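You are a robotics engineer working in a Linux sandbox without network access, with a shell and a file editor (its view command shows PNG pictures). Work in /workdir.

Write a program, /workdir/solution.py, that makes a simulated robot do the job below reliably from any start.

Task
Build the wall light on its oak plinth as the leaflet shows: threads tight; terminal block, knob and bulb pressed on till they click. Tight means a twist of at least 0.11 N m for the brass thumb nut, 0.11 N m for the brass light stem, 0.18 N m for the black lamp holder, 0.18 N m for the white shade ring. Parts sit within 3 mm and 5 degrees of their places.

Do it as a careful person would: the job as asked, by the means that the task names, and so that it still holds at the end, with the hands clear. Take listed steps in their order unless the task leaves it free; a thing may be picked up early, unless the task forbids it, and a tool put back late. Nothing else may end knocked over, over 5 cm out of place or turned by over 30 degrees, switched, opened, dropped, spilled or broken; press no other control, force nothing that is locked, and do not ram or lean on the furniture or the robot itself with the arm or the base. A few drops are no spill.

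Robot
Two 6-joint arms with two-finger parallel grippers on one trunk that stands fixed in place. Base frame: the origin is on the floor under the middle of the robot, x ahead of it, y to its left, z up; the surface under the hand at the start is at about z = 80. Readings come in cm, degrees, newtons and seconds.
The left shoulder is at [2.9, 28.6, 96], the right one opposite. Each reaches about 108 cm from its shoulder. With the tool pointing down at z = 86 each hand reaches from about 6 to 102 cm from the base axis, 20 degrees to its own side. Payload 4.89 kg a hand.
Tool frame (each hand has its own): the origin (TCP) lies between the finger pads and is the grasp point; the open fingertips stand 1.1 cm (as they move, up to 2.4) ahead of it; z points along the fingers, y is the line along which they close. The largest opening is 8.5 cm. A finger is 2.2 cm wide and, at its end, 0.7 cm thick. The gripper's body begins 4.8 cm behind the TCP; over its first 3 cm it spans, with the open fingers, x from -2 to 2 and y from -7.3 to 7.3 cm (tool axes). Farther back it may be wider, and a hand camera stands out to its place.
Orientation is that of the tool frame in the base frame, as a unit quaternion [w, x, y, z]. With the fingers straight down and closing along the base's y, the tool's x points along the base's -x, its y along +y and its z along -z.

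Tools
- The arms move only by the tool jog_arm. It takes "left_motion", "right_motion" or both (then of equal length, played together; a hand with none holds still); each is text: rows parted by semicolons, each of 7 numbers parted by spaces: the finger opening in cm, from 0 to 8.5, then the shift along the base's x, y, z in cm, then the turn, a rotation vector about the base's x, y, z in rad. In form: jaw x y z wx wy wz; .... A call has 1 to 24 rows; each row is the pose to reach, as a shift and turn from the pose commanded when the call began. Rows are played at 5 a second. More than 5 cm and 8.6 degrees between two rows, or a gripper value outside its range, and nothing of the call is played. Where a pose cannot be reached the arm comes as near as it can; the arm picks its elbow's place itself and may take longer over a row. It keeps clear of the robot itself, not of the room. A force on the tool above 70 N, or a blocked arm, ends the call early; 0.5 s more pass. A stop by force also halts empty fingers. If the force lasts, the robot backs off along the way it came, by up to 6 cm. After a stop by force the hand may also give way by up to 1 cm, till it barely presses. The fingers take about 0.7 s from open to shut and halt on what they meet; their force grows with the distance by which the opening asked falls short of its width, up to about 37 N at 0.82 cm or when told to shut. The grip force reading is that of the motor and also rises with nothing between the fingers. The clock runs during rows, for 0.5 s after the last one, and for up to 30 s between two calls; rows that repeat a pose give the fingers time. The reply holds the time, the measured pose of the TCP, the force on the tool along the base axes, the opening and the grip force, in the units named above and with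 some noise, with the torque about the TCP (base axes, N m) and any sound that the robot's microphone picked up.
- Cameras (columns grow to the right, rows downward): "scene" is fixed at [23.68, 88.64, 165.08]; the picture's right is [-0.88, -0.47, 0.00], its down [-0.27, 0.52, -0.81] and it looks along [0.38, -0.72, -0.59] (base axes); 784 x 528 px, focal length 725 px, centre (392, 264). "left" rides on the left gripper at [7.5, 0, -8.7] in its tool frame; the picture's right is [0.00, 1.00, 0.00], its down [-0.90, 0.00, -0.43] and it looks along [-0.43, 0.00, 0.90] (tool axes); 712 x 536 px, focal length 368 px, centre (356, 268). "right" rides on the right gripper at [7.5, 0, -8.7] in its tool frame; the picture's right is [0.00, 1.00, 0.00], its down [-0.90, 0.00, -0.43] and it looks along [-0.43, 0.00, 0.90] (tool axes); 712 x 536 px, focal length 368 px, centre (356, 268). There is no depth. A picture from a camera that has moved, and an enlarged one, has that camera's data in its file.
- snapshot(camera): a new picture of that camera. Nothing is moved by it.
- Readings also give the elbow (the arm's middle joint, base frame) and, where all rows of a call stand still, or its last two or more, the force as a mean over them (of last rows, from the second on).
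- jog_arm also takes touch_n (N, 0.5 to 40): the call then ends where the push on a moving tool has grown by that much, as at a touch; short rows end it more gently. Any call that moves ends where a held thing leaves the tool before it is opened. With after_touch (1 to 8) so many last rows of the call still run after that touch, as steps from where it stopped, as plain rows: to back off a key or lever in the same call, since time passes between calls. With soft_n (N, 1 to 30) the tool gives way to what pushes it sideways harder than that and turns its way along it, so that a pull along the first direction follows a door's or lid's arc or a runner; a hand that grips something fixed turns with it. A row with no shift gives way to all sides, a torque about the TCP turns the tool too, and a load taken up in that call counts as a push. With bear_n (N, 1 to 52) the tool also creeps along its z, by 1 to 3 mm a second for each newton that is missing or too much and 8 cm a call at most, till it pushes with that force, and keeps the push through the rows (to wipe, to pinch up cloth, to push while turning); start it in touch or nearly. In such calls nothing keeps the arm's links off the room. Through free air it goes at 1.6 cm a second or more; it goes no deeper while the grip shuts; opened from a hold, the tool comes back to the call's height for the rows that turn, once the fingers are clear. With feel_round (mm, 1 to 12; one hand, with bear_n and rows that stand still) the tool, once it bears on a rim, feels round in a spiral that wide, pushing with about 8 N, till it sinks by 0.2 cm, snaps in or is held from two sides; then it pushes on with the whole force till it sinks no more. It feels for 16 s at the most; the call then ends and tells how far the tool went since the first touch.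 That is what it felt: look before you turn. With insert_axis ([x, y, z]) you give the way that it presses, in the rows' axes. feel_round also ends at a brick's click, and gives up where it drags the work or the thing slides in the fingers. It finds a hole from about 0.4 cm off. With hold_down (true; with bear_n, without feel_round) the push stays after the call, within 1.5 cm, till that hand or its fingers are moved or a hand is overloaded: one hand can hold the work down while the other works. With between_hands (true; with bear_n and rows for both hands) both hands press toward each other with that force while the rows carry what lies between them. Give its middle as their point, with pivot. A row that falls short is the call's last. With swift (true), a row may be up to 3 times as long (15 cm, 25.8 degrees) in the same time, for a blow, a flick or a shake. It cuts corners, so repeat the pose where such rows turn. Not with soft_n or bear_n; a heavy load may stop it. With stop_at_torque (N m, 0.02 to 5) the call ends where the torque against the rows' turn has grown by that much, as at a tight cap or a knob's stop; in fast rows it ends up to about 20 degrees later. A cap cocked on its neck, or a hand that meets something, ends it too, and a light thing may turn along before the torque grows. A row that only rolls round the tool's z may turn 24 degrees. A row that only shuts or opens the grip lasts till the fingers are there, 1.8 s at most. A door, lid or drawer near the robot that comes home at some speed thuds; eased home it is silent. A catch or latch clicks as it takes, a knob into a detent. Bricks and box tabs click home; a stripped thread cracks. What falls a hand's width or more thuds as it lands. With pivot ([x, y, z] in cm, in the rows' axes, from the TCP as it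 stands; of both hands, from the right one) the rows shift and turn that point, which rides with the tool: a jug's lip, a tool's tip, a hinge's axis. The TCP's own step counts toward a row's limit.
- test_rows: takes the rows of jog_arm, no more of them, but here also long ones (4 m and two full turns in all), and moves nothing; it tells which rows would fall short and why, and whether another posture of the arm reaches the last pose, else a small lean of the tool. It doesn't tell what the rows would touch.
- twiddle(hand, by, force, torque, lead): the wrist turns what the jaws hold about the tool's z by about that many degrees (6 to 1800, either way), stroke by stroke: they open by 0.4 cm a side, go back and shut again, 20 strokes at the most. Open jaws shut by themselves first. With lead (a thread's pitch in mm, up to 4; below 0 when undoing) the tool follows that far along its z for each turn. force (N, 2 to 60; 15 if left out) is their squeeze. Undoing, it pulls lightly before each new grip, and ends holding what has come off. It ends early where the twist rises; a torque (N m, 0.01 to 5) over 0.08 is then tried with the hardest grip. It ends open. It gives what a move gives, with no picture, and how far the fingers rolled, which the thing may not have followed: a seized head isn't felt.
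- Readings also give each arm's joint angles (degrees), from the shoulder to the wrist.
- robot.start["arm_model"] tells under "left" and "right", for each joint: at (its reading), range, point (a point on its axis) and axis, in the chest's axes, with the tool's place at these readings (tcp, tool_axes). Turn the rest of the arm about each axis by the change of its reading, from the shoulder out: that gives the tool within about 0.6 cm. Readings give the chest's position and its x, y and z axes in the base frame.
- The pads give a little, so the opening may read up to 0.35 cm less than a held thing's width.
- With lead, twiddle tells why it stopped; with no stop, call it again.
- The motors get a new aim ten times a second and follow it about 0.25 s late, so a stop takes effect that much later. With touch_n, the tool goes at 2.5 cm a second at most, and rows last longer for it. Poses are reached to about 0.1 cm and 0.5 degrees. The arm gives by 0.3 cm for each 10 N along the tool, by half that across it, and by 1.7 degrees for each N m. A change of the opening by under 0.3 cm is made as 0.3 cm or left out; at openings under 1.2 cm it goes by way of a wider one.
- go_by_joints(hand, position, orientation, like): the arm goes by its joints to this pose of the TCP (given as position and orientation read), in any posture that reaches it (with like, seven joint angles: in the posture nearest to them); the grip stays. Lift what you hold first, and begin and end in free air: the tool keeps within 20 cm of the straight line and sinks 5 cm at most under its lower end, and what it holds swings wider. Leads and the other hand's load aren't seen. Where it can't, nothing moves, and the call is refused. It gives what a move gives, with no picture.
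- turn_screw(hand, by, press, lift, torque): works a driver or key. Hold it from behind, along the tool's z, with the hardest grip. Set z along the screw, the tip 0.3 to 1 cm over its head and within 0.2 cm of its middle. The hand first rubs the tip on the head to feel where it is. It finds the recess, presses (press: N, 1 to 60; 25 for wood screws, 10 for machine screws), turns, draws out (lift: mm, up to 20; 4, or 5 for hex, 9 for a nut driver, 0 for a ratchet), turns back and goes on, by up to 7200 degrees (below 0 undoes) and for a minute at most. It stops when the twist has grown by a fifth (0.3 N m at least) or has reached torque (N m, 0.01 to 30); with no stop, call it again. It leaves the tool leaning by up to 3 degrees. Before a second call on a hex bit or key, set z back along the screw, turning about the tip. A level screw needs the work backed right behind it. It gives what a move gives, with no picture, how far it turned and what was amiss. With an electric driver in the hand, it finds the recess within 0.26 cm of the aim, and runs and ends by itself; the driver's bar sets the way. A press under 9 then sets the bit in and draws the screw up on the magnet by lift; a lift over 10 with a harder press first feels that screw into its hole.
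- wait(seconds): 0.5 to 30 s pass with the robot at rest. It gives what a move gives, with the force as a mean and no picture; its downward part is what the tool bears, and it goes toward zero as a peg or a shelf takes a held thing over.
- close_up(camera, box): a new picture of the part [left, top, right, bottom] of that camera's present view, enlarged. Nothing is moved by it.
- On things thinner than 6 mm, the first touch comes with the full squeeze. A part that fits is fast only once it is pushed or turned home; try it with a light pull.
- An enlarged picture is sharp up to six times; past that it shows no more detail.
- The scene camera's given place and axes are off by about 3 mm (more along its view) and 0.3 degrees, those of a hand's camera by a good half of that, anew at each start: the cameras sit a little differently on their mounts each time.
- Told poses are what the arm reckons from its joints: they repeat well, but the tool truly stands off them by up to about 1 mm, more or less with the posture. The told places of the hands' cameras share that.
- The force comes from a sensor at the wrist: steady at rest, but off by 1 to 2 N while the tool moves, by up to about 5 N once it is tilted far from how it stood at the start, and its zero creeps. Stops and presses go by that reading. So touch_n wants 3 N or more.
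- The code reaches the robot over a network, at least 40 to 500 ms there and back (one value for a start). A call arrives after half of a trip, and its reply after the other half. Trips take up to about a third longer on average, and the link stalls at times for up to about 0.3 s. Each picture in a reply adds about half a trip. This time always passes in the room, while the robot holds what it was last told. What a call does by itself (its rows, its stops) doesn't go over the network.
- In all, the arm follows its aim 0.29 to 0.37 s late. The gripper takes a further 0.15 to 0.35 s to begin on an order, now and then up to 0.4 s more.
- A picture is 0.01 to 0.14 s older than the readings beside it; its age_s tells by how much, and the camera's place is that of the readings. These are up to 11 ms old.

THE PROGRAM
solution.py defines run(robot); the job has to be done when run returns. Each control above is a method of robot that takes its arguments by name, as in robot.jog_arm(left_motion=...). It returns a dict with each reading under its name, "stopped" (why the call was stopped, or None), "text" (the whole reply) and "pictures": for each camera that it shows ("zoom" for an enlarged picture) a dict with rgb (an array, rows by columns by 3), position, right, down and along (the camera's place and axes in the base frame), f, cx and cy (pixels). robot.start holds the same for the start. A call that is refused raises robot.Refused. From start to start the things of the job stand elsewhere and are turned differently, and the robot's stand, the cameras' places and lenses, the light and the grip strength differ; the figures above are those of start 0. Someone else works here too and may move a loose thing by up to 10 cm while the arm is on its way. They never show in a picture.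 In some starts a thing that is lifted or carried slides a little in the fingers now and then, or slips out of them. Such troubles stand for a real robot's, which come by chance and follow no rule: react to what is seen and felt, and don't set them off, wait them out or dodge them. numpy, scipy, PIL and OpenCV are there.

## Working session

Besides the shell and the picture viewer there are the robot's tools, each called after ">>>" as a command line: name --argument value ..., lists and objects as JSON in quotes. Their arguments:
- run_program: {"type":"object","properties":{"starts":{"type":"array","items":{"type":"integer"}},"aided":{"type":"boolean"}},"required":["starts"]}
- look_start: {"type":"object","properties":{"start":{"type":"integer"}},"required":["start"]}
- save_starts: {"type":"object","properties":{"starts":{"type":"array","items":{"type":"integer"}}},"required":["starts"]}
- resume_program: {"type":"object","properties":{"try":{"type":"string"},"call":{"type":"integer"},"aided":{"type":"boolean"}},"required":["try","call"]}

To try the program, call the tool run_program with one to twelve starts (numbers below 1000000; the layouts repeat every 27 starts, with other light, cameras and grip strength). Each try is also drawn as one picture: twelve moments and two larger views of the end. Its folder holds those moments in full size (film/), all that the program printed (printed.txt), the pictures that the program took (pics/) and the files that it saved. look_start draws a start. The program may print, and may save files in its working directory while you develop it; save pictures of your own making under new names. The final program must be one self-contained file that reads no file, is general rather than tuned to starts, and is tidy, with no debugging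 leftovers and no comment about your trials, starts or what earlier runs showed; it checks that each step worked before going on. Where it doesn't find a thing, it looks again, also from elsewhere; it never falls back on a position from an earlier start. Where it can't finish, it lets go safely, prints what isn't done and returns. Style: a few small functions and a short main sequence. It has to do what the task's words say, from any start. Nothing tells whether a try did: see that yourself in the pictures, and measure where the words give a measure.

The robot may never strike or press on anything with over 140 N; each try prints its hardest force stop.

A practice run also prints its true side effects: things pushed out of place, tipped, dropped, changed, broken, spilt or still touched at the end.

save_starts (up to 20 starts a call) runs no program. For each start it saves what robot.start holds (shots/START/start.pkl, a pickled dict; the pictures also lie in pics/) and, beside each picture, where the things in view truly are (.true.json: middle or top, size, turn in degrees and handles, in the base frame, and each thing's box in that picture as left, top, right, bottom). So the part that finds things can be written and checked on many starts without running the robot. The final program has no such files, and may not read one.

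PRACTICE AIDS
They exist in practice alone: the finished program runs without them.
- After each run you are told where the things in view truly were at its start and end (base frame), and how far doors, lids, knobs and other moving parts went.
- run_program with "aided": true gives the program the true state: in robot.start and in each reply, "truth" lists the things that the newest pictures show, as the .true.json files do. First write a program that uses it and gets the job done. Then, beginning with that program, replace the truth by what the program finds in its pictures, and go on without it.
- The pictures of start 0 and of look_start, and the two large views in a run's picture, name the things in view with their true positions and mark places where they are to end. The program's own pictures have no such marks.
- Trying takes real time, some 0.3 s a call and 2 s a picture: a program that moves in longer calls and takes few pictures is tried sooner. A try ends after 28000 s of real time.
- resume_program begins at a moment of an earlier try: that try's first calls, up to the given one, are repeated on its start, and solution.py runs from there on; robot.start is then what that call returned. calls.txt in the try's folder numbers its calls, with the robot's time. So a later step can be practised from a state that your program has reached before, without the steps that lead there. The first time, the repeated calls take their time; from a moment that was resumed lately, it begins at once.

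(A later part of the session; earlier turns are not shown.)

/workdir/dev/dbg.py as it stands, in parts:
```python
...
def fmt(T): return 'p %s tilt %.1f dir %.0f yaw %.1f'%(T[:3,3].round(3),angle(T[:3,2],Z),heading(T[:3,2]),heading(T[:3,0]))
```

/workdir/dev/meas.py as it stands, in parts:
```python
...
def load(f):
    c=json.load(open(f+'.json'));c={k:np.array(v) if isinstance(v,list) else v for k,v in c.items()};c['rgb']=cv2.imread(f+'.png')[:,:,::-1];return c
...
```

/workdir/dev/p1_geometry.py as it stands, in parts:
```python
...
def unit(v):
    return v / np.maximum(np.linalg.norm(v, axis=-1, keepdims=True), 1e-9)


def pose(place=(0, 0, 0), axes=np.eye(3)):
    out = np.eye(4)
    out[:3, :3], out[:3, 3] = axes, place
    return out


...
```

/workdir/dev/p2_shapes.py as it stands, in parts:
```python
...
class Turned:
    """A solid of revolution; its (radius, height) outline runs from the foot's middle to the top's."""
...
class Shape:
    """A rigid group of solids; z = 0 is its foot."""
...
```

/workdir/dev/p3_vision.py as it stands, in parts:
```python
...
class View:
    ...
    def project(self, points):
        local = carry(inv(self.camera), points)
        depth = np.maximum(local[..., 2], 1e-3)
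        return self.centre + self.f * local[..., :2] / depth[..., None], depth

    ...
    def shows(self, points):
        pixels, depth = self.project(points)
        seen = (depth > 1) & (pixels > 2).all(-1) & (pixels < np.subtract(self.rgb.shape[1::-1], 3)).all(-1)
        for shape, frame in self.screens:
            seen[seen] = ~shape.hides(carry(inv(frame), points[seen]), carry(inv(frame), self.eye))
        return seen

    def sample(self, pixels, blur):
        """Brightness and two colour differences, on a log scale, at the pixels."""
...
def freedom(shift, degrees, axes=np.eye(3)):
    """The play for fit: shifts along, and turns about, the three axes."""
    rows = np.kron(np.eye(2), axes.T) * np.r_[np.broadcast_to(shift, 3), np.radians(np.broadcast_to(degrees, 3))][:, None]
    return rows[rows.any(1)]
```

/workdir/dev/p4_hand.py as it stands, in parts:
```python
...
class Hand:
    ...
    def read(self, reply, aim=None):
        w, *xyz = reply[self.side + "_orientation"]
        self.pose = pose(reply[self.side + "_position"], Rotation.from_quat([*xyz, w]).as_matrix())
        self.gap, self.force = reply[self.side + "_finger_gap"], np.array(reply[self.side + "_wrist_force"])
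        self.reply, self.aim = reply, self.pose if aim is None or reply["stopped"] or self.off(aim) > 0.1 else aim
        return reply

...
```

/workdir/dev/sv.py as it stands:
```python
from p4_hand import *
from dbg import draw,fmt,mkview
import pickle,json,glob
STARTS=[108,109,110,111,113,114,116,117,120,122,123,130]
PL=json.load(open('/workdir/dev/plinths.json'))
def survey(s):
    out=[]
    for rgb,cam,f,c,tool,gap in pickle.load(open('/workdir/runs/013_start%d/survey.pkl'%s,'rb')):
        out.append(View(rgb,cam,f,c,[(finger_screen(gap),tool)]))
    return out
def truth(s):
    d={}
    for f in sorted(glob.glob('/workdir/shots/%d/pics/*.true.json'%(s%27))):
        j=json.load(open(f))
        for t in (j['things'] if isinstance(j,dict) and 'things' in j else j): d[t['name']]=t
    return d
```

View /tmp/s.png

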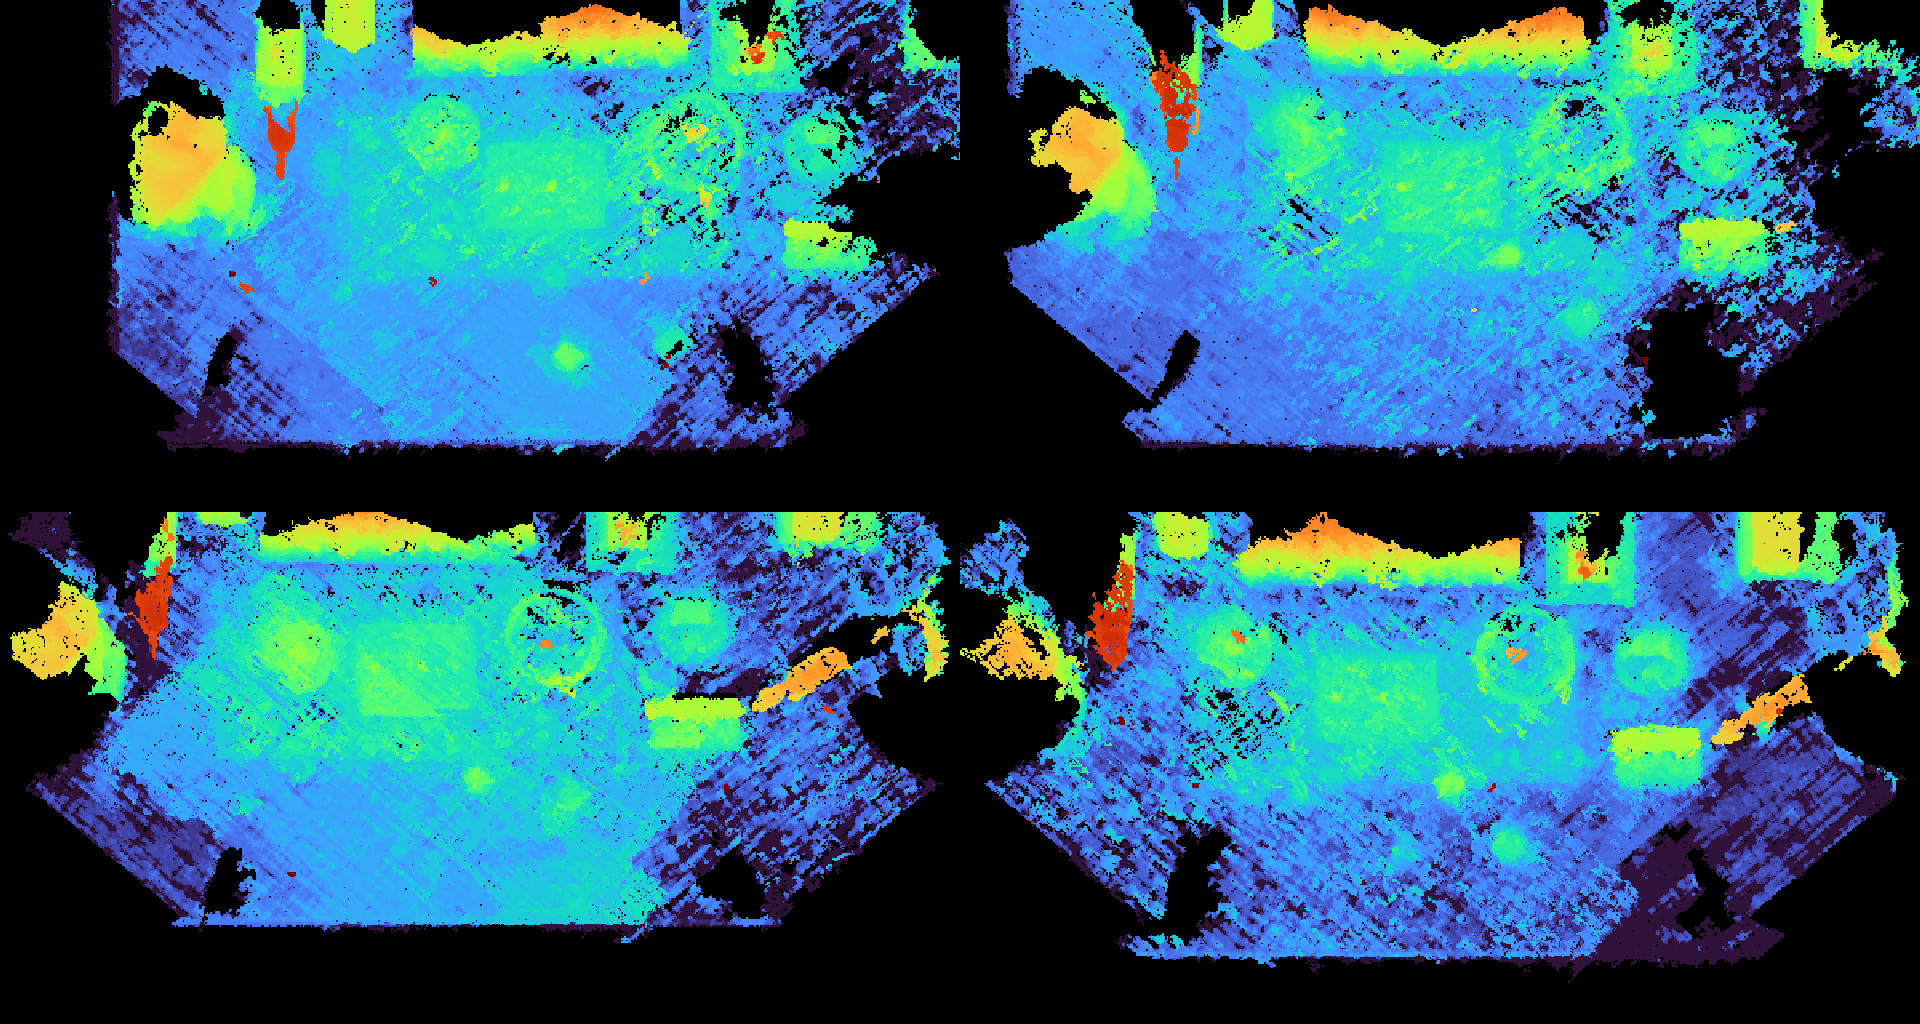

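```bash
cd /workdir/dev
cat >> sv.py <<'E'
NAMES={'brass cover rose':'rose','brass gallery cup':'cup','green enamel shade':'shade','lever terminal block':'block','brass thumb nut':'nut','black dimmer knob':'knob','brass light stem':'stem','black lamp holder':'holder','white shade ring':'ring','opal globe bulb':'bulb'}
def parts(s):
    out=[]
    for f in sorted(glob.glob('/workdir/shots/%d/pics/*.true.json'%(s%27))):
        for t in json.load(open(f))['things']:
            if t['name'] in NAMES and not any(np.allclose(t['centre'],o[1],atol=.3) for o in out): out.append((NAMES[t['name']],np.array(t['centre']),t['yaw'],t['tilt']))
    return out
E
cat > t_col.py <<'E'
from sv import *
rows=[]
for s in STARTS:
    V=survey(s);P=parts(s);print(s,s%27,len(P),end=' | ')
    g=np.stack(np.meshgrid(np.arange(38,56.),np.arange(-40,41.),[80.]),-1).reshape(-1,3)
    for v in V[::2]:
        k=v.shows(g)
        if k.sum()>20: print(np.median(v.rgb[tuple(v.project(g[k])[0].round().astype(int).T[::-1])],0).astype(int),end='')
    print()
    row=[]
    for name in ['block','nut','knob','stem','cup','holder','ring','bulb','rose','shade']:
        c=[p for p in P if p[0]==name];tiles=[]
        if c:
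            c=c[0][1];vs=[v for v in V[::2] if v.shows(c[None])[0]];vs.sort(key=lambda v:np.linalg.norm(v.eye-c))
            for v in vs[:2]:
                px,d=v.project(c);h=(max(SHAPES[name].high-SHAPES[name].low)/2+1)*v.f/d;sc=40/h
                tiles.append(cv2.warpAffine(v.rgb,np.array([[sc,0,40-px[0]*sc],[0,sc,40-px[1]*sc]]),(80,80),flags=cv2.INTER_CUBIC))
        while len(tiles)<2: tiles.append(np.zeros((80,80,3),np.uint8))
        row+=tiles
    rows.append(np.hstack(row))
cv2.imwrite('/tmp/s.png',np.vstack(rows)[:,:,::-1])
E
OMP_NUM_THREADS=1 python3 t_col.py
```

```text
108 0 11 | [167 149 127][169 151 130][176 157 135][166 151 135][164 150 133][174 160 144]
109 1 11 | [186 166 146][185 165 144][182 163 143][175 145 123][186 154 132][209 174 148]
110 2 11 | [150 132 113][160 141 121][178 157 135][160 142 102][181 161 117][180 160 117]
111 3 11 | [164 142 123][172 151 131][187 164 144][152 129 109][192 165 143][186 160 139]
113 5 11 | [160 139 121][166 145 125][176 154 135][173 148 125][160 137 116][169 145 123]
114 6 11 | [142 123 103][141 124 104][148 130 111][134 111  90][197 168 141][177 151 124]
116 8 11 | [153 140 121][158 146 131][164 151 133][141 124 109][178 161 144][183 166 150]
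117 9 11 | [183 146 119][218 175 144][201 162 134][149 125 104][179 153 130][187 159 134]
120 12 11 | [173 151 131][165 144 125][172 150 130][177 156 134][193 170 145][169 150 129]
122 14 11 | [167 146 124][166 146 125][166 146 126][133 110  90][154 131 110][167 141 119]
123 15 11 | [185 159 139][181 155 136][199 171 152][150 132 112][183 163 139][162 144 122]
130 22 11 | [196 170 142][191 166 140][189 165 140][180 151 127][183 153 132][176 147 125]
```

View /tmp/s.png

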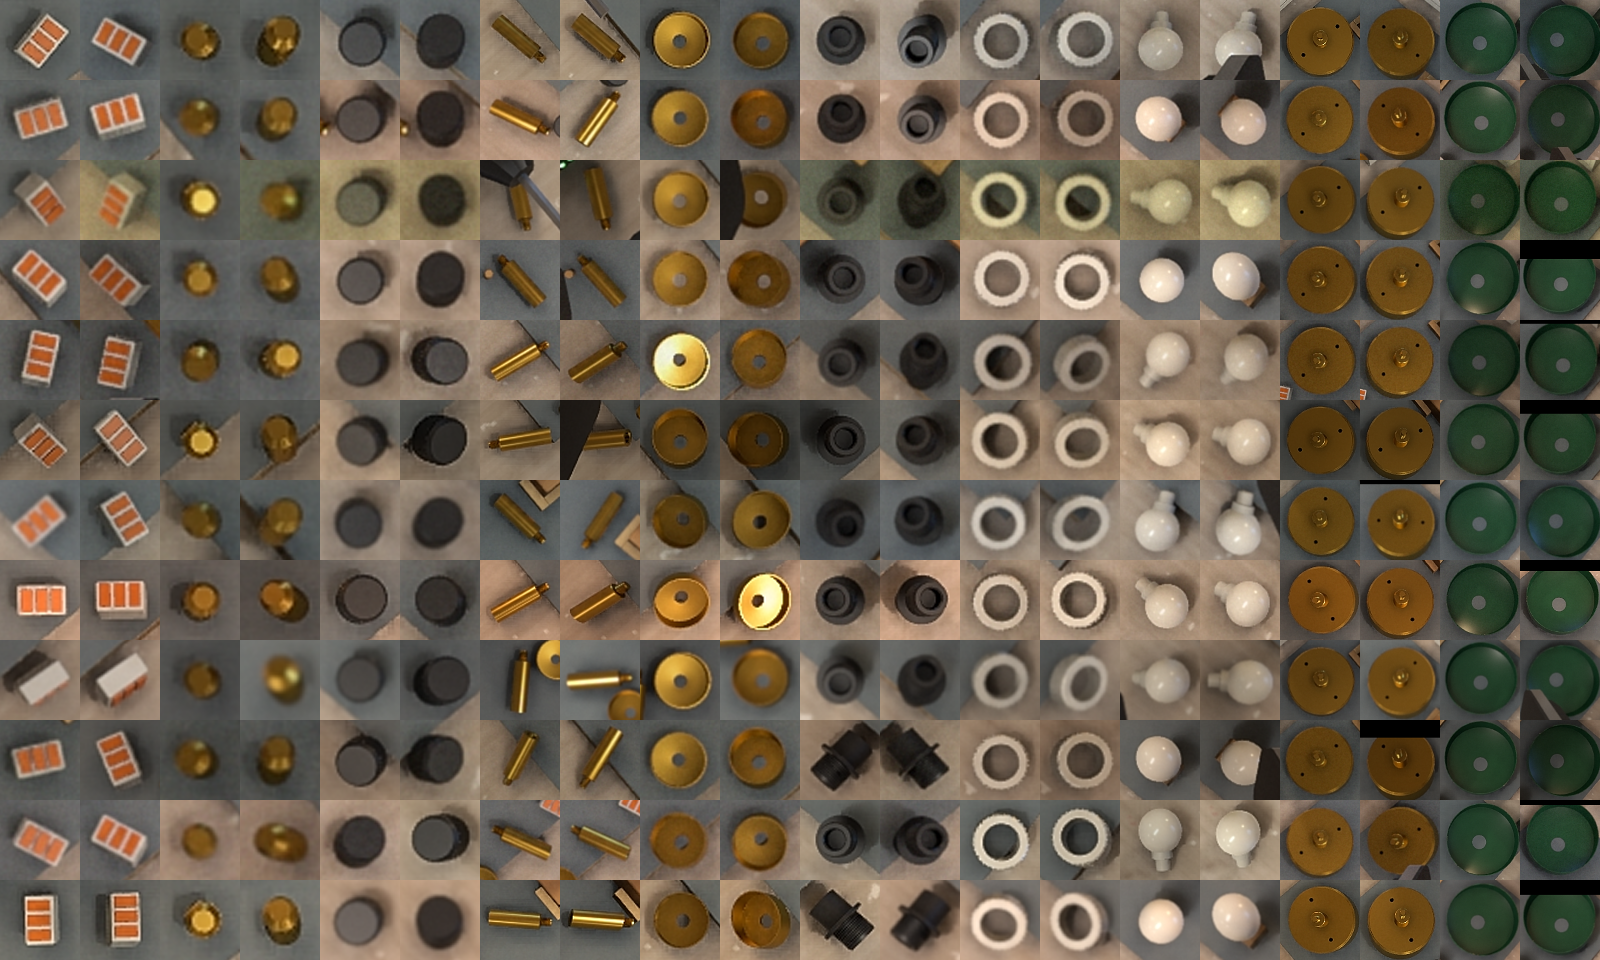

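```bash
cd /workdir/dev; cat > t_ortho.py <<'E'
from sv import *
import sys
V=survey(108)
# zoomed ortho of plinth region from the nadir-most views to measure locators, peg, stand
def ortho(v,c,half,z,res=.04):
    a=np.arange(-half[0],half[0],res);b=np.arange(-half[1],half[1],res)
    g=np.stack(np.meshgrid(c[0]-a,c[1]-b,[z],indexing='ij'),-1)[:,:,0]
    px=v.project(g)[0].astype(np.float32)
    im=cv2.remap(v.rgb,px,None,cv2.INTER_CUBIC)[:,:,::-1].copy()
    im=(255*(im/255.)**.75).astype(np.uint8)
    for x in range(-int(half[0]),int(half[0])+1):
        for y in range(-int(half[1]),int(half[1])+1):
            cv2.circle(im,(int((half[1]-y)/res),int((half[0]-x)/res)),2 if x%5==0 and y%5==0 else 1,(255,0,255),-1)
    return im
a=ortho(V[8],(81,-10),(16,33),81.9,.04)
cv2.imwrite('/tmp/s.png',a)
E
OMP_NUM_THREADS=1 python3 t_ortho.py; ls ../runs/012*/ ../runs/011*/ | head -80
```

```text
../runs/011_start1/:
calls.txt
d01_bracket.pkl
d01_bracket.png
d02_rose.pkl
d02_rose.png
d03_nut.pkl
d03_nut.png
d04_nut_peek.pkl
d04_nut_peek.png
d05_nut_peek.pkl
d05_nut_peek.png
d06_nut_peek.pkl
d06_nut_peek.png
d07_nut_peek.pkl
d07_nut_peek.png
d08_nut_peek.pkl
d08_nut_peek.png
d09_nut_peek.pkl
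d09_nut_peek.png
d10_nut_peek.pkl
d10_nut_peek.png
d11_nut_peek.pkl
d11_nut_peek.png
film
film.png
log.pkl
mount1.pkl
pics
printed.txt
s01_bracket.pkl
s02_rose.pkl
s03_nut.pkl
solution.py

../runs/011_start28/:
calls.txt
d01_bracket.pkl
d01_bracket.png
d02_rose.pkl
d02_rose.png
d03_shaft.pkl
d03_shaft.png
d04_knob.pkl
d04_knob.png
d05_knob_peek.pkl
d05_knob_peek.png
d06_stem.pkl
d06_stem.png
d07_stem.pkl
d07_stem.png
d08_rose.pkl
d08_rose.png
d09_stem_peek.pkl
d09_stem_peek.png
d10_stem_peek.pkl
d10_stem_peek.png
d11_stem_peek.pkl
d11_stem_peek.png
d12_stem_peek.pkl
d12_stem_peek.png
film
film.png
log.pkl
mount1.pkl
pics
printed.txt
s01_bracket.pkl
s02_rose.pkl
s03_shaft.pkl
s04_knob.pkl
s06_stem.pkl
s07_stem.pkl
s08_rose.pkl
solution.py

../runs/011_start55/:
calls.txt
d01_bracket.pkl
d01_bracket.png
```

View /tmp/s.png

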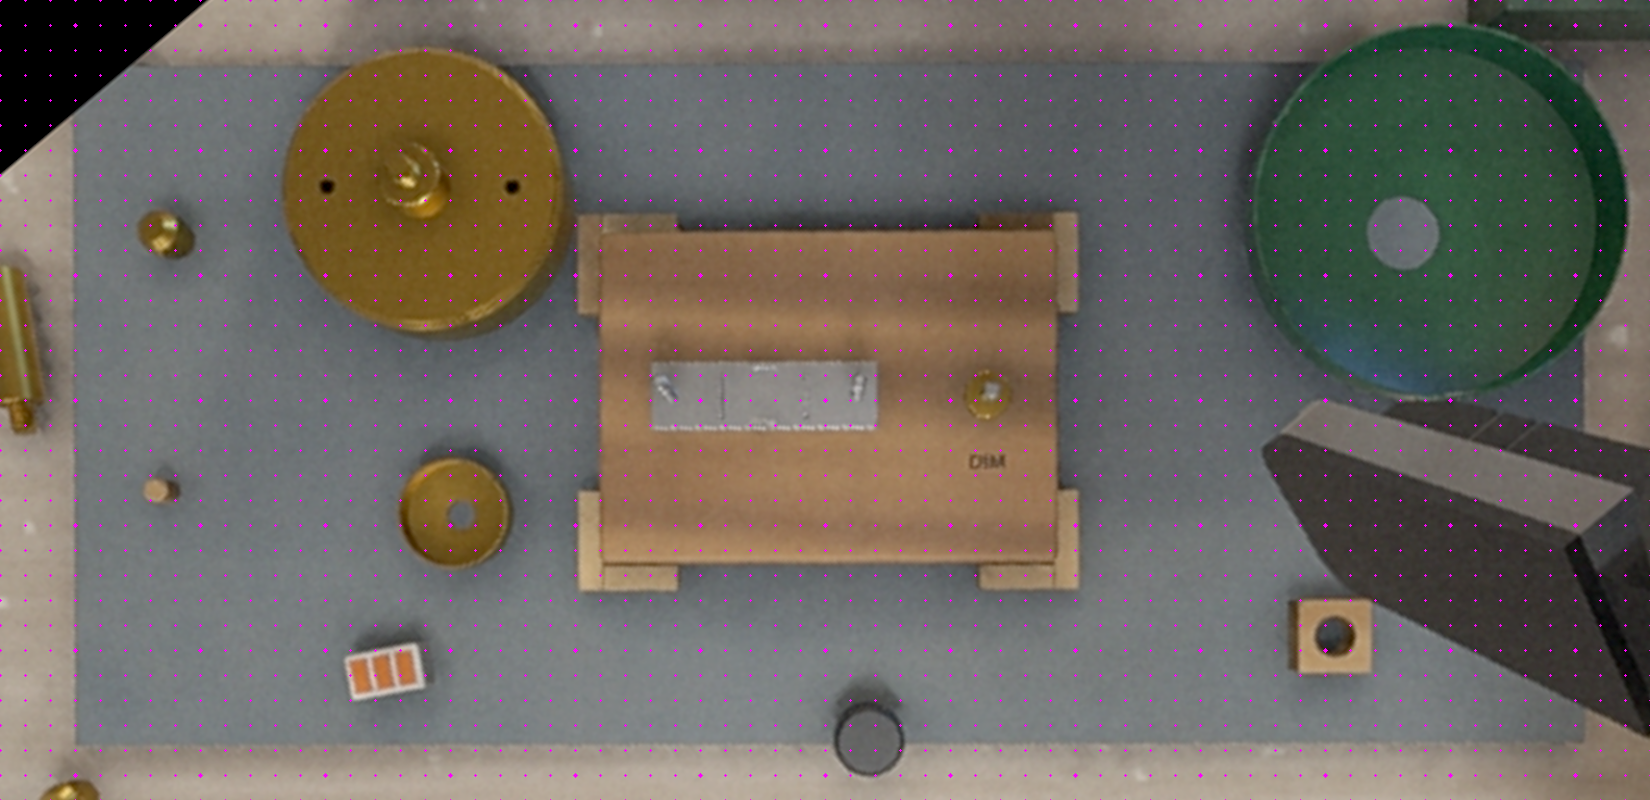

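```bash
cd /workdir/dev; cat > t_fix.py <<'E'
from sv import *
def one(V,sh,g,play=freedom(1.,0)):
    return fit(V,sh,g,play,1.0,.25,.05)
for s in (108,111,113,122,130):
    V=survey(s);px,py=PL[str(s%27)];c=np.array([px,py,80.9])
    P,sc=fit(V,Shape(Box((13,18,2.2),(0,0,0))),pose(c),freedom(.5,(0,0,2)),1,.25,.05);print(s,'plinth',fmt(P),round(sc,2))
    for nm,mk,g,hs in (('board',lambda h:Shape(Box((28,62,h),(0,0,-h))),(0,0,0),(.5,.9,1.3)),
        ('loc',lambda h:Shape(Box((13,18,2.2),(0,0,0)),*[b for a in(-1,1) for d in(-1,1) for b in (Box((4,1,h),(a*5.6,d*9.6,0)),Box((1,3,h),(a*7.1,d*7.6,0)))]),(0,0,0),(.6,.8,1,1.2,1.4,1.6)),
        ('stand',lambda h:Shape(Box((3,3,h),(0,0,0)),Turned([(0,0),(.85,0),(0,.01)],(0,0,h))),(-9.5,-20.2,0),(1,1.3,1.6,1.9,2.2,2.5)),
        ('peg',lambda h:Shape(Turned([(0,0),(.5,0),(.5,h),(0,h)])),(-3.5,26.3,0),(.8,1.1,1.4,1.7,2,2.4))):
        r=[(one(V,mk(h),P@pose(g),freedom((.7,.7,.05),0)),h) for h in hs];(T,sc),h=max(r,key=lambda x:x[0][1])
        print('  ',nm,h,(inv(P)@T)[:3,3].round(2),[round(x[0][1],2) for x in r])
E
OMP_NUM_THREADS=1 python3 t_fix.py; python3 -c "
from sv import *
for s in range(27):
    print(s,[(n,(c-[*PL.get(str(s),[86,-5]),0]).round(1).tolist(),t) for n,c,y,t in parts(s) if n in('bulb','stem')])
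"
```

```text
108 plinth p [ 80.97  -10.077  80.639] tilt 0.0 dir 0 yaw -0.0 0.41
   board 0.9 [0.1  0.02 0.02] [np.float64(0.35), np.float64(0.38), np.float64(0.35)]
   loc 0.8 [0.04 0.05 0.04] [np.float64(0.34), np.float64(0.41), np.float64(0.41), np.float64(0.32), np.float64(0.28), np.float64(0.26)]
   stand 1.3 [-9.440e+00 -2.022e+01  1.000e-02] [np.float64(0.37), np.float64(0.39), np.float64(0.32), np.float64(0.23), np.float64(0.21), np.float64(0.19)]
   peg 0.8 [-3.54e+00  2.72e+01 -2.00e-02] [np.float64(0.37), np.float64(0.31), np.float64(0.34), np.float64(0.31), np.float64(0.25), np.float64(0.24)]
111 plinth p [86.002  5.    80.868] tilt 0.0 dir 0 yaw -0.2 0.35
   board 0.9 [ 0.1  -0.   -0.01] [np.float64(0.27), np.float64(0.29), np.float64(0.25)]
   loc 0.8 [ 0.04 -0.02  0.03] [np.float64(0.33), np.float64(0.37), np.float64(0.36), np.float64(0.28), np.float64(0.25), np.float64(0.24)]
   stand 1 [-9.340e+00 -2.004e+01 -1.000e-02] [np.float64(0.15), np.float64(0.13), np.float64(0.14), np.float64(0.13), np.float64(0.13), np.float64(0.13)]
   peg 1.1 [-3.57 27.08 -0.  ] [np.float64(0.23), np.float64(0.37), np.float64(0.33), np.float64(0.28), np.float64(0.25), np.float64(0.19)]
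113 plinth p [81.04   4.943 80.765] tilt 0.0 dir 0 yaw -0.0 0.36
   board 0.9 [ 0.05 -0.23 -0.03] [np.float64(0.29), np.float64(0.33), np.float64(0.29)]
   loc 0.8 [0.01 0.03 0.03] [np.float64(0.35), np.float64(0.37), np.float64(0.36), np.float64(0.31), np.float64(0.25), np.float64(0.24)]
   stand 1 [ -9.51 -20.37   0.04] [np.float64(0.43), np.float64(0.39), np.float64(0.28), np.float64(0.25), np.float64(0.21), np.float64(0.21)]
   peg 0.8 [-3.45 26.99  0.  ] [np.float64(0.41), np.float64(0.35), np.float64(0.28), np.float64(0.26), np.float64(0.24), np.float64(0.2)]
122 plinth p [86.    -4.977 80.586] tilt 0.0 dir 0 yaw -0.0 0.34
   board 0.9 [ 0.02 -0.02  0.05] [np.float64(0.31), np.float64(0.35), np.float64(0.33)]
   loc 0.8 [-0.05 -0.01  0.05] [np.float64(0.28), np.float64(0.35), np.float64(0.34), np.float64(0.28), np.float64(0.22), np.float64(0.22)]
   stand 1 [-9.320e+00 -2.044e+01  1.000e-02] [np.float64(0.17), np.float64(0.14), np.float64(0.14), np.float64(0.13), np.float64(0.14), np.float64(0.12)]
   peg 1.4 [-3.45 27.07  0.  ] [np.float64(0.3), np.float64(0.34), np.float64(0.34), np.float64(0.28), np.float64(0.22), np.float64(0.19)]
130 plinth p [85.886  4.881 80.8  ] tilt 0.0 dir 0 yaw -0.1 0.34
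   board 0.9 [ 0.09  0.07 -0.05] [np.float64(0.4), np.float64(0.44), np.float64(0.36)]
   loc 0.8 [ 0.01 -0.    0.04] [np.float64(0.36), np.float64(0.44), np.float64(0.43), np.float64(0.34), np.float64(0.3), np.float64(0.29)]
   stand 1 [ -9.48 -19.98  -0.02] [np.float64(0.14), np.float64(0.12), np.float64(0.11), np.float64(0.12), np.float64(0.11), np.float64(0.1)]
   peg 0.8 [-3.38 27.    0.06] [np.float64(0.44), np.float64(0.39), np.float64(0.29), np.float64(0.27), np.float64(0.25), np.float64(0.23)]
0 [('stem', [2.2, 33.5, 80.9], 90), ('bulb', [-23.7, -19.2, 81.9], 67)]
1 [('stem', [-18.9, 4.9, 80.9], 90), ('bulb', [-9.5, -20.2, 84.1], 0)]
2 [('stem', [9.9, 40.3, 80.9], 90), ('bulb', [-20.6, -21.2, 81.9], 67)]
3 [('stem', [-6.2, 24.8, 81.8], 90), ('bulb', [-9.5, -20.2, 84.1], 0)]
4 [('stem', [-11.8, 21.0, 81.8], 90), ('bulb', [-9.5, -20.2, 84.1], 0)]
5 [('stem', [-2.3, 33.6, 81.1], 85), ('bulb', [-22.7, -22.7, 81.9], 67)]
6 [('stem', [-11.3, 33.7, 81.2], 100), ('bulb', [-20.5, -16.3, 81.9], 67)]
7 [('stem', [-8.0, 19.9, 81.8], 90), ('bulb', [-9.5, -20.2, 84.1], 0)]
8 [('stem', [-6.9, 12.6, 81.8], 90), ('bulb', [-16.5, -22.1, 82.1], 81)]
9 [('stem', [-0.7, 33.4, 81.2], 85), ('bulb', [-20.6, -23.6, 81.9], 67)]
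10 [('stem', [-4.6, 19.7, 81.8], 90), ('bulb', [-17.2, -21.0, 81.9], 67)]
11 [('stem', [-9.7, 9.1, 81.8], 90), ('bulb', [-19.4, -21.3, 81.9], 67)]
12 [('stem', [-6.5, 21.0, 81.8], 90), ('bulb', [-19.9, -23.8, 81.9], 67)]
13 [('stem', [-0.4, 28.4, 81.8], 90), ('bulb', [-9.5, -20.2, 84.1], 0)]
14 [('stem', [1.8, 32.0, 81.5], 108), ('bulb', [-9.5, -20.2, 84.1], 0)]
15 [('stem', [-12.8, 12.6, 81.8], 90), ('bulb', [-23.5, -21.4, 81.9], 67)]
16 [('stem', [-8.2, 28.2, 81.8], 90), ('bulb', [-9.5, -20.2, 84.1], 0)]
17 [('stem', [-9.7, 7.7, 81.8], 90), ('bulb', [-18.1, -18.8, 81.9], 67)]
18 [('stem', [6.2, 30.3, 81.8], 90), ('bulb', [-23.6, -20.7, 81.9], 67)]
19 [('stem', [1.9, 28.3, 81.8], 90), ('bulb', [-17.3, -17.5, 81.9], 67)]
20 [('stem', [-12.0, 21.9, 81.8], 90), ('bulb', [-9.5, -20.2, 84.1], 0)]
21 [('stem', [4.1, 37.1, 80.9], 90), ('bulb', [-19.4, -18.9, 81.9], 67)]
22 [('stem', [-5.0, 13.1, 81.8], 90), ('bulb', [-9.5, -20.2, 84.1], 0)]
23 [('stem', [-5.3, 17.5, 81.8], 90), ('bulb', [-22.4, -19.0, 81.9], 67)]
24 [('stem', [4.4, 30.1, 81.8], 90), ('bulb', [-18.6, -19.9, 81.9], 67)]
25 [('stem', [-13.1, 20.0, 81.8], 90), ('bulb', [-9.5, -20.2, 84.1], 0)]
26 [('stem', [6.4, 30.7, 81.8], 90), ('bulb', [-9.5, -20.2, 84.1], 0)]
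```

```bash
cd /workdir/dev; cat > t_cand.py <<'E'
from sv import *
from scipy import ndimage
import time
CELL=.25
GRID=np.stack(np.meshgrid(np.arange(36,104,CELL),np.arange(-64,64,CELL),[81.8],indexing='ij'),-1)[:,:,0]
def top_view(v):
    if not hasattr(v,'top'):
        seen=v.shows(GRID[::4,::4].reshape(-1,3)).reshape(GRID[::4,::4].shape[:2])
        seen=np.kron(ndimage.binary_erosion(seen,border_value=1),np.ones((4,4)))
        v.top=v.sample(v.project(GRID)[0],.8),(seen*unit(v.eye-GRID)[...,2]**6).astype(np.float32)
    return v.top
def stand_out(views,colours,radius,window):
    total,weights=0,.2
    for v in views:
        im,w=top_view(v)
        k=int(window/CELL)|1
        u8=np.clip((im-[4.3,0,0])*80+128,0,255).astype(np.uint8)
        d=(u8.astype(np.float32)-cv2.medianBlur(u8,k))/80
        best=0
        for c in colours:
            u=unit(np.array(c,np.float32));a=d@u
            best=np.maximum(best,a-.7*np.linalg.norm(d-a[...,None]*u,axis=2))
        total=total+w*np.tanh(best/np.linalg.norm(c));weights=weights+w
    m=(total/weights).astype(np.float32)
    s=radius/CELL
    return cv2.GaussianBlur(m,(0,0),.6*s)-cv2.GaussianBlur(m,(0,0),1.5*s)
BRASS=[(-.9,.15,.8),(0,.3,1),];BLACK=[(-.5,-.05,-.08)];WHITE=[(.25,0,-.03),]
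BRASS=[(-.6,.1,.6),(0,.3,.7)]
K=dict(rose=(BRASS,5.5),shade=([(-.5,-.6,0)],7),cup=(BRASS,2.2),stem=(BRASS,1.4),nut=(BRASS,.9),holder=(BLACK,1.9),knob=(BLACK,1.4),bulb=(WHITE,2.2),ring=(WHITE,2.6),block=([(.2,.5,.5),(.4,.05,.05)],1.2),plinth=([(0,.3,.45)],7))
if __name__=='__main__':
  for s in STARTS:
    V=survey(s);P=parts(s)+[('plinth',np.array([*PL[str(s%27)],82]),0,0)];t=time.time();out=[];ims=[]
    px,py=PL[str(s%27)]
    roi=(abs(GRID[...,1]-py-3)<43)&(GRID[...,0]<px+14)&~((abs(GRID[...,0]-px)<7.5)&(abs(GRID[...,1]-py)<10))
    for n,(c,r) in K.items():
        m=stand_out(V,c,r,min(5*r,30))
        pk=(m==ndimage.maximum_filter(m,int(2*r/CELL)))&(m>0)&(roi|(n=='plinth'))
        pts=GRID[pk][np.argsort(-m[pk])];val=np.sort(m[pk])[::-1]
        for q in P:
            if q[0]==n:
                d=np.linalg.norm(pts[:,:2]-q[1][:2],axis=1);i=d.argmin();out.append('%s#%d %.1f(%.2f)'%(n,i,d[i],val[i]))
        ims.append(np.clip(m[::-1,::-1]*600,0,255).astype(np.uint8))
    print(s,'%.1f'%(time.time()-t),' '.join(out))
    if s==110: cv2.imwrite('/tmp/s.png',np.vstack([np.hstack((ims+ims[:1])[i:i+3]) for i in (0,3,6,9)]))
E
OMP_NUM_THREADS=1 python3 t_cand.py
```

```text
108 2.1 rose#0 0.4(0.34) shade#0 1.1(0.23) cup#0 0.2(0.36) stem#3 1.2(0.26) nut#0 0.1(0.38) nut#1 0.1(0.30) holder#0 0.3(0.48) knob#1 0.2(0.36) bulb#0 1.2(0.31) ring#6 2.9(0.14) block#0 0.1(0.42) plinth#0 3.8(0.29)
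109 2.0 rose#0 0.4(0.36) shade#0 0.7(0.25) cup#0 0.2(0.36) stem#1 1.6(0.27) nut#0 0.1(0.36) nut#1 0.3(0.26) holder#0 0.4(0.49) knob#1 0.2(0.37) bulb#0 0.4(0.31) ring#1 6.3(0.28) block#0 0.2(0.41) plinth#0 3.5(0.29)
110 2.1 rose#0 0.2(0.36) shade#0 0.7(0.23) cup#0 0.0(0.35) stem#1 0.7(0.28) nut#0 0.2(0.34) nut#2 0.2(0.24) holder#0 0.6(0.42) knob#0 0.2(0.41) bulb#0 0.6(0.31) ring#9 0.5(0.11) block#1 0.0(0.28) plinth#0 3.2(0.30)
111 2.2 rose#0 0.4(0.35) shade#0 1.0(0.22) cup#0 0.3(0.35) stem#0 1.8(0.31) nut#0 0.2(0.37) nut#3 0.2(0.25) holder#0 1.0(0.40) knob#0 0.2(0.44) bulb#0 0.3(0.31) ring#17 0.2(0.06) block#0 0.1(0.36) plinth#0 3.5(0.30)
113 2.2 rose#0 0.0(0.36) shade#0 0.7(0.23) cup#0 0.3(0.29) stem#0 1.7(0.28) nut#0 0.1(0.37) nut#1 0.2(0.33) holder#0 0.6(0.43) knob#0 0.3(0.41) bulb#0 0.1(0.29) ring#0 5.6(0.25) block#0 0.2(0.41) plinth#0 3.8(0.29)
114 2.0 rose#0 0.2(0.35) shade#0 0.6(0.23) cup#0 0.2(0.35) stem#1 1.0(0.28) nut#1 0.2(0.33) nut#0 0.0(0.36) holder#0 0.5(0.39) knob#0 0.2(0.39) bulb#0 0.5(0.29) ring#0 7.6(0.28) block#0 0.2(0.30) plinth#0 3.5(0.29)
116 2.0 rose#0 0.3(0.35) shade#0 1.0(0.23) cup#0 0.2(0.39) stem#1 0.9(0.31) nut#2 0.1(0.32) nut#3 0.1(0.31) holder#0 0.2(0.41) knob#0 0.1(0.44) bulb#0 1.1(0.36) ring#1 7.8(0.31) block#0 0.3(0.36) plinth#0 3.5(0.28)
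117 1.9 rose#0 0.1(0.36) shade#0 0.9(0.24) cup#0 0.2(0.24) stem#0 1.9(0.29) nut#0 0.1(0.37) nut#4 0.1(0.21) holder#0 0.0(0.49) knob#1 0.2(0.33) bulb#1 0.8(0.29) ring#1 7.2(0.30) block#0 0.2(0.41) plinth#0 3.5(0.29)
120 2.1 rose#0 0.3(0.34) shade#0 0.6(0.24) cup#0 0.2(0.34) stem#1 2.0(0.27) nut#0 0.1(0.36) nut#1 0.1(0.31) holder#0 0.5(0.42) knob#1 0.1(0.32) bulb#0 0.8(0.33) ring#2 5.0(0.25) block#7 0.1(0.18) plinth#0 3.8(0.29)
122 2.0 rose#0 0.4(0.34) shade#0 1.3(0.23) cup#0 0.4(0.38) stem#2 1.0(0.26) nut#0 0.2(0.36) nut#1 0.2(0.34) holder#0 0.2(0.46) knob#1 0.3(0.33) bulb#0 0.4(0.32) ring#13 8.6(0.07) block#0 0.1(0.41) plinth#0 3.5(0.30)
123 2.1 rose#0 0.3(0.36) shade#0 0.4(0.23) cup#0 0.4(0.29) stem#1 1.5(0.28) nut#0 0.3(0.33) nut#2 0.1(0.28) holder#0 0.5(0.45) knob#0 0.4(0.41) bulb#1 0.9(0.27) ring#0 5.6(0.27) block#0 0.2(0.39) plinth#0 3.3(0.30)
130 2.2 rose#0 0.3(0.35) shade#0 0.6(0.23) cup#0 0.1(0.40) stem#1 2.1(0.31) nut#0 0.2(0.38) nut#2 0.4(0.27) holder#0 0.1(0.49) knob#0 0.0(0.42) bulb#0 0.1(0.32) ring#12 0.4(0.08) block#0 0.2(0.41) plinth#0 3.0(0.30)
```

```bash
cd /workdir/dev; python3 - <<'E'
s=open('t_cand.py').read()
s=s.replace("""    s=radius/CELL
    return cv2.GaussianBlur(m,(0,0),.6*s)-cv2.GaussianBlur(m,(0,0),1.5*s)""","""    r=np.hypot(*np.mgrid[-48:49,-48:49])*CELL
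    a=(r>=hole)&(r<=radius);b=~a&(r<1.3*radius+.6)
    return cv2.filter2D(m,-1,(a/a.sum()-b/b.sum()).astype(np.float32))""")
s=s.replace("def stand_out(views,colours,radius,window)","def stand_out(views,colours,radius,hole,window)")
s=s.replace("m=stand_out(V,c,r,min(5*r,30))","m=stand_out(V,c,r,1.5 if n=='ring' else 0,min(5*r,30))")
s=s.replace("ring=(WHITE,2.6)","ring=(WHITE,2.1)").replace("stem=(BRASS,1.4)","stem=(BRASS,2.)").replace("plinth=([(0,.3,.45)],7)","plinth=([(0,.3,.45)],8.5)")
open('t_cand.py','w').write(s)
E
OMP_NUM_THREADS=1 python3 t_cand.py
```

```text
108 2.0 rose#0 0.3(0.56) shade#0 1.1(0.35) cup#0 0.0(0.59) stem#3 1.2(0.26) nut#0 0.1(0.55) nut#1 0.1(0.42) holder#1 0.0(0.52) knob#0 0.2(0.42) bulb#0 1.0(0.50) ring#0 0.1(0.60) block#0 0.2(0.58) plinth#0 0.8(0.33)
109 2.0 rose#0 0.2(0.61) shade#0 1.0(0.38) cup#0 0.2(0.60) stem#2 1.3(0.26) nut#0 0.1(0.54) nut#1 0.3(0.34) holder#0 0.4(0.54) knob#0 0.2(0.41) bulb#1 0.8(0.32) ring#0 0.1(0.52) block#0 0.2(0.56) plinth#0 0.6(0.34)
110 2.2 rose#0 0.3(0.57) shade#0 1.0(0.38) cup#0 0.0(0.52) stem#2 0.7(0.29) nut#0 0.2(0.51) nut#1 0.2(0.33) holder#1 0.3(0.40) knob#1 0.2(0.46) bulb#0 0.6(0.45) ring#0 0.2(0.69) block#0 0.0(0.37) plinth#0 0.6(0.34)
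111 2.1 rose#0 0.2(0.58) shade#0 1.2(0.37) cup#0 0.1(0.56) stem#2 1.5(0.27) nut#0 0.2(0.55) nut#3 0.2(0.32) holder#1 0.2(0.35) knob#0 0.2(0.54) bulb#0 0.3(0.39) ring#0 0.1(0.37) block#0 0.3(0.47) plinth#0 0.7(0.34)
113 2.2 rose#0 0.0(0.59) shade#0 0.9(0.38) cup#0 0.1(0.46) stem#2 1.4(0.30) nut#0 0.2(0.55) nut#1 0.2(0.50) holder#1 0.4(0.44) knob#0 0.2(0.45) bulb#0 0.2(0.42) ring#0 0.4(0.52) block#0 0.3(0.57) plinth#0 0.8(0.33)
114 2.2 rose#0 0.3(0.59) shade#0 1.0(0.38) cup#0 0.2(0.57) stem#2 1.4(0.29) nut#1 0.2(0.50) nut#0 0.0(0.56) holder#1 0.1(0.39) knob#1 0.2(0.47) bulb#0 0.4(0.44) ring#0 0.2(0.53) block#0 0.1(0.41) plinth#0 0.8(0.33)
116 2.1 rose#0 0.2(0.59) shade#0 1.0(0.37) cup#0 0.1(0.63) stem#3 1.1(0.28) nut#0 0.2(0.48) nut#2 0.1(0.43) holder#1 0.0(0.48) knob#0 0.1(0.56) bulb#0 1.1(0.48) ring#0 0.4(0.52) block#0 0.3(0.50) plinth#0 0.4(0.33)
117 2.1 rose#0 0.1(0.61) shade#0 1.0(0.39) cup#0 0.2(0.37) stem#1 1.4(0.30) nut#0 0.1(0.54) nut#4 0.1(0.28) holder#0 0.0(0.59) knob#0 0.2(0.39) bulb#0 0.7(0.43) ring#0 0.1(0.45) block#0 0.2(0.57) plinth#0 0.8(0.34)
120 2.2 rose#0 0.1(0.58) shade#0 1.0(0.37) cup#0 0.0(0.52) stem#2 1.6(0.30) nut#0 0.1(0.52) nut#1 0.1(0.42) holder#0 0.2(0.48) knob#1 0.1(0.35) bulb#0 0.8(0.51) ring#0 0.1(0.55) block#4 0.2(0.26) plinth#0 0.8(0.33)
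122 2.2 rose#0 0.4(0.58) shade#0 1.0(0.36) cup#0 0.1(0.60) stem#1 1.4(0.29) nut#0 0.2(0.53) nut#1 0.2(0.51) holder#0 0.4(0.50) knob#0 0.2(0.41) bulb#0 0.8(0.34) ring#0 0.0(0.44) block#0 0.1(0.57) plinth#0 0.8(0.34)
123 2.3 rose#0 0.1(0.58) shade#0 0.9(0.38) cup#0 0.2(0.47) stem#2 1.5(0.27) nut#0 0.3(0.49) nut#2 0.1(0.36) holder#1 0.3(0.44) knob#1 0.2(0.44) bulb#0 0.9(0.38) ring#0 0.2(0.64) block#0 0.2(0.54) plinth#0 0.4(0.33)
130 2.3 rose#0 0.3(0.58) shade#0 1.0(0.37) cup#0 0.1(0.66) stem#1 1.7(0.31) nut#0 0.2(0.57) nut#2 0.1(0.38) holder#0 0.6(0.52) knob#0 0.0(0.47) bulb#0 0.4(0.40) ring#0 0.2(0.56) block#0 0.2(0.56) plinth#0 0.6(0.36)
```

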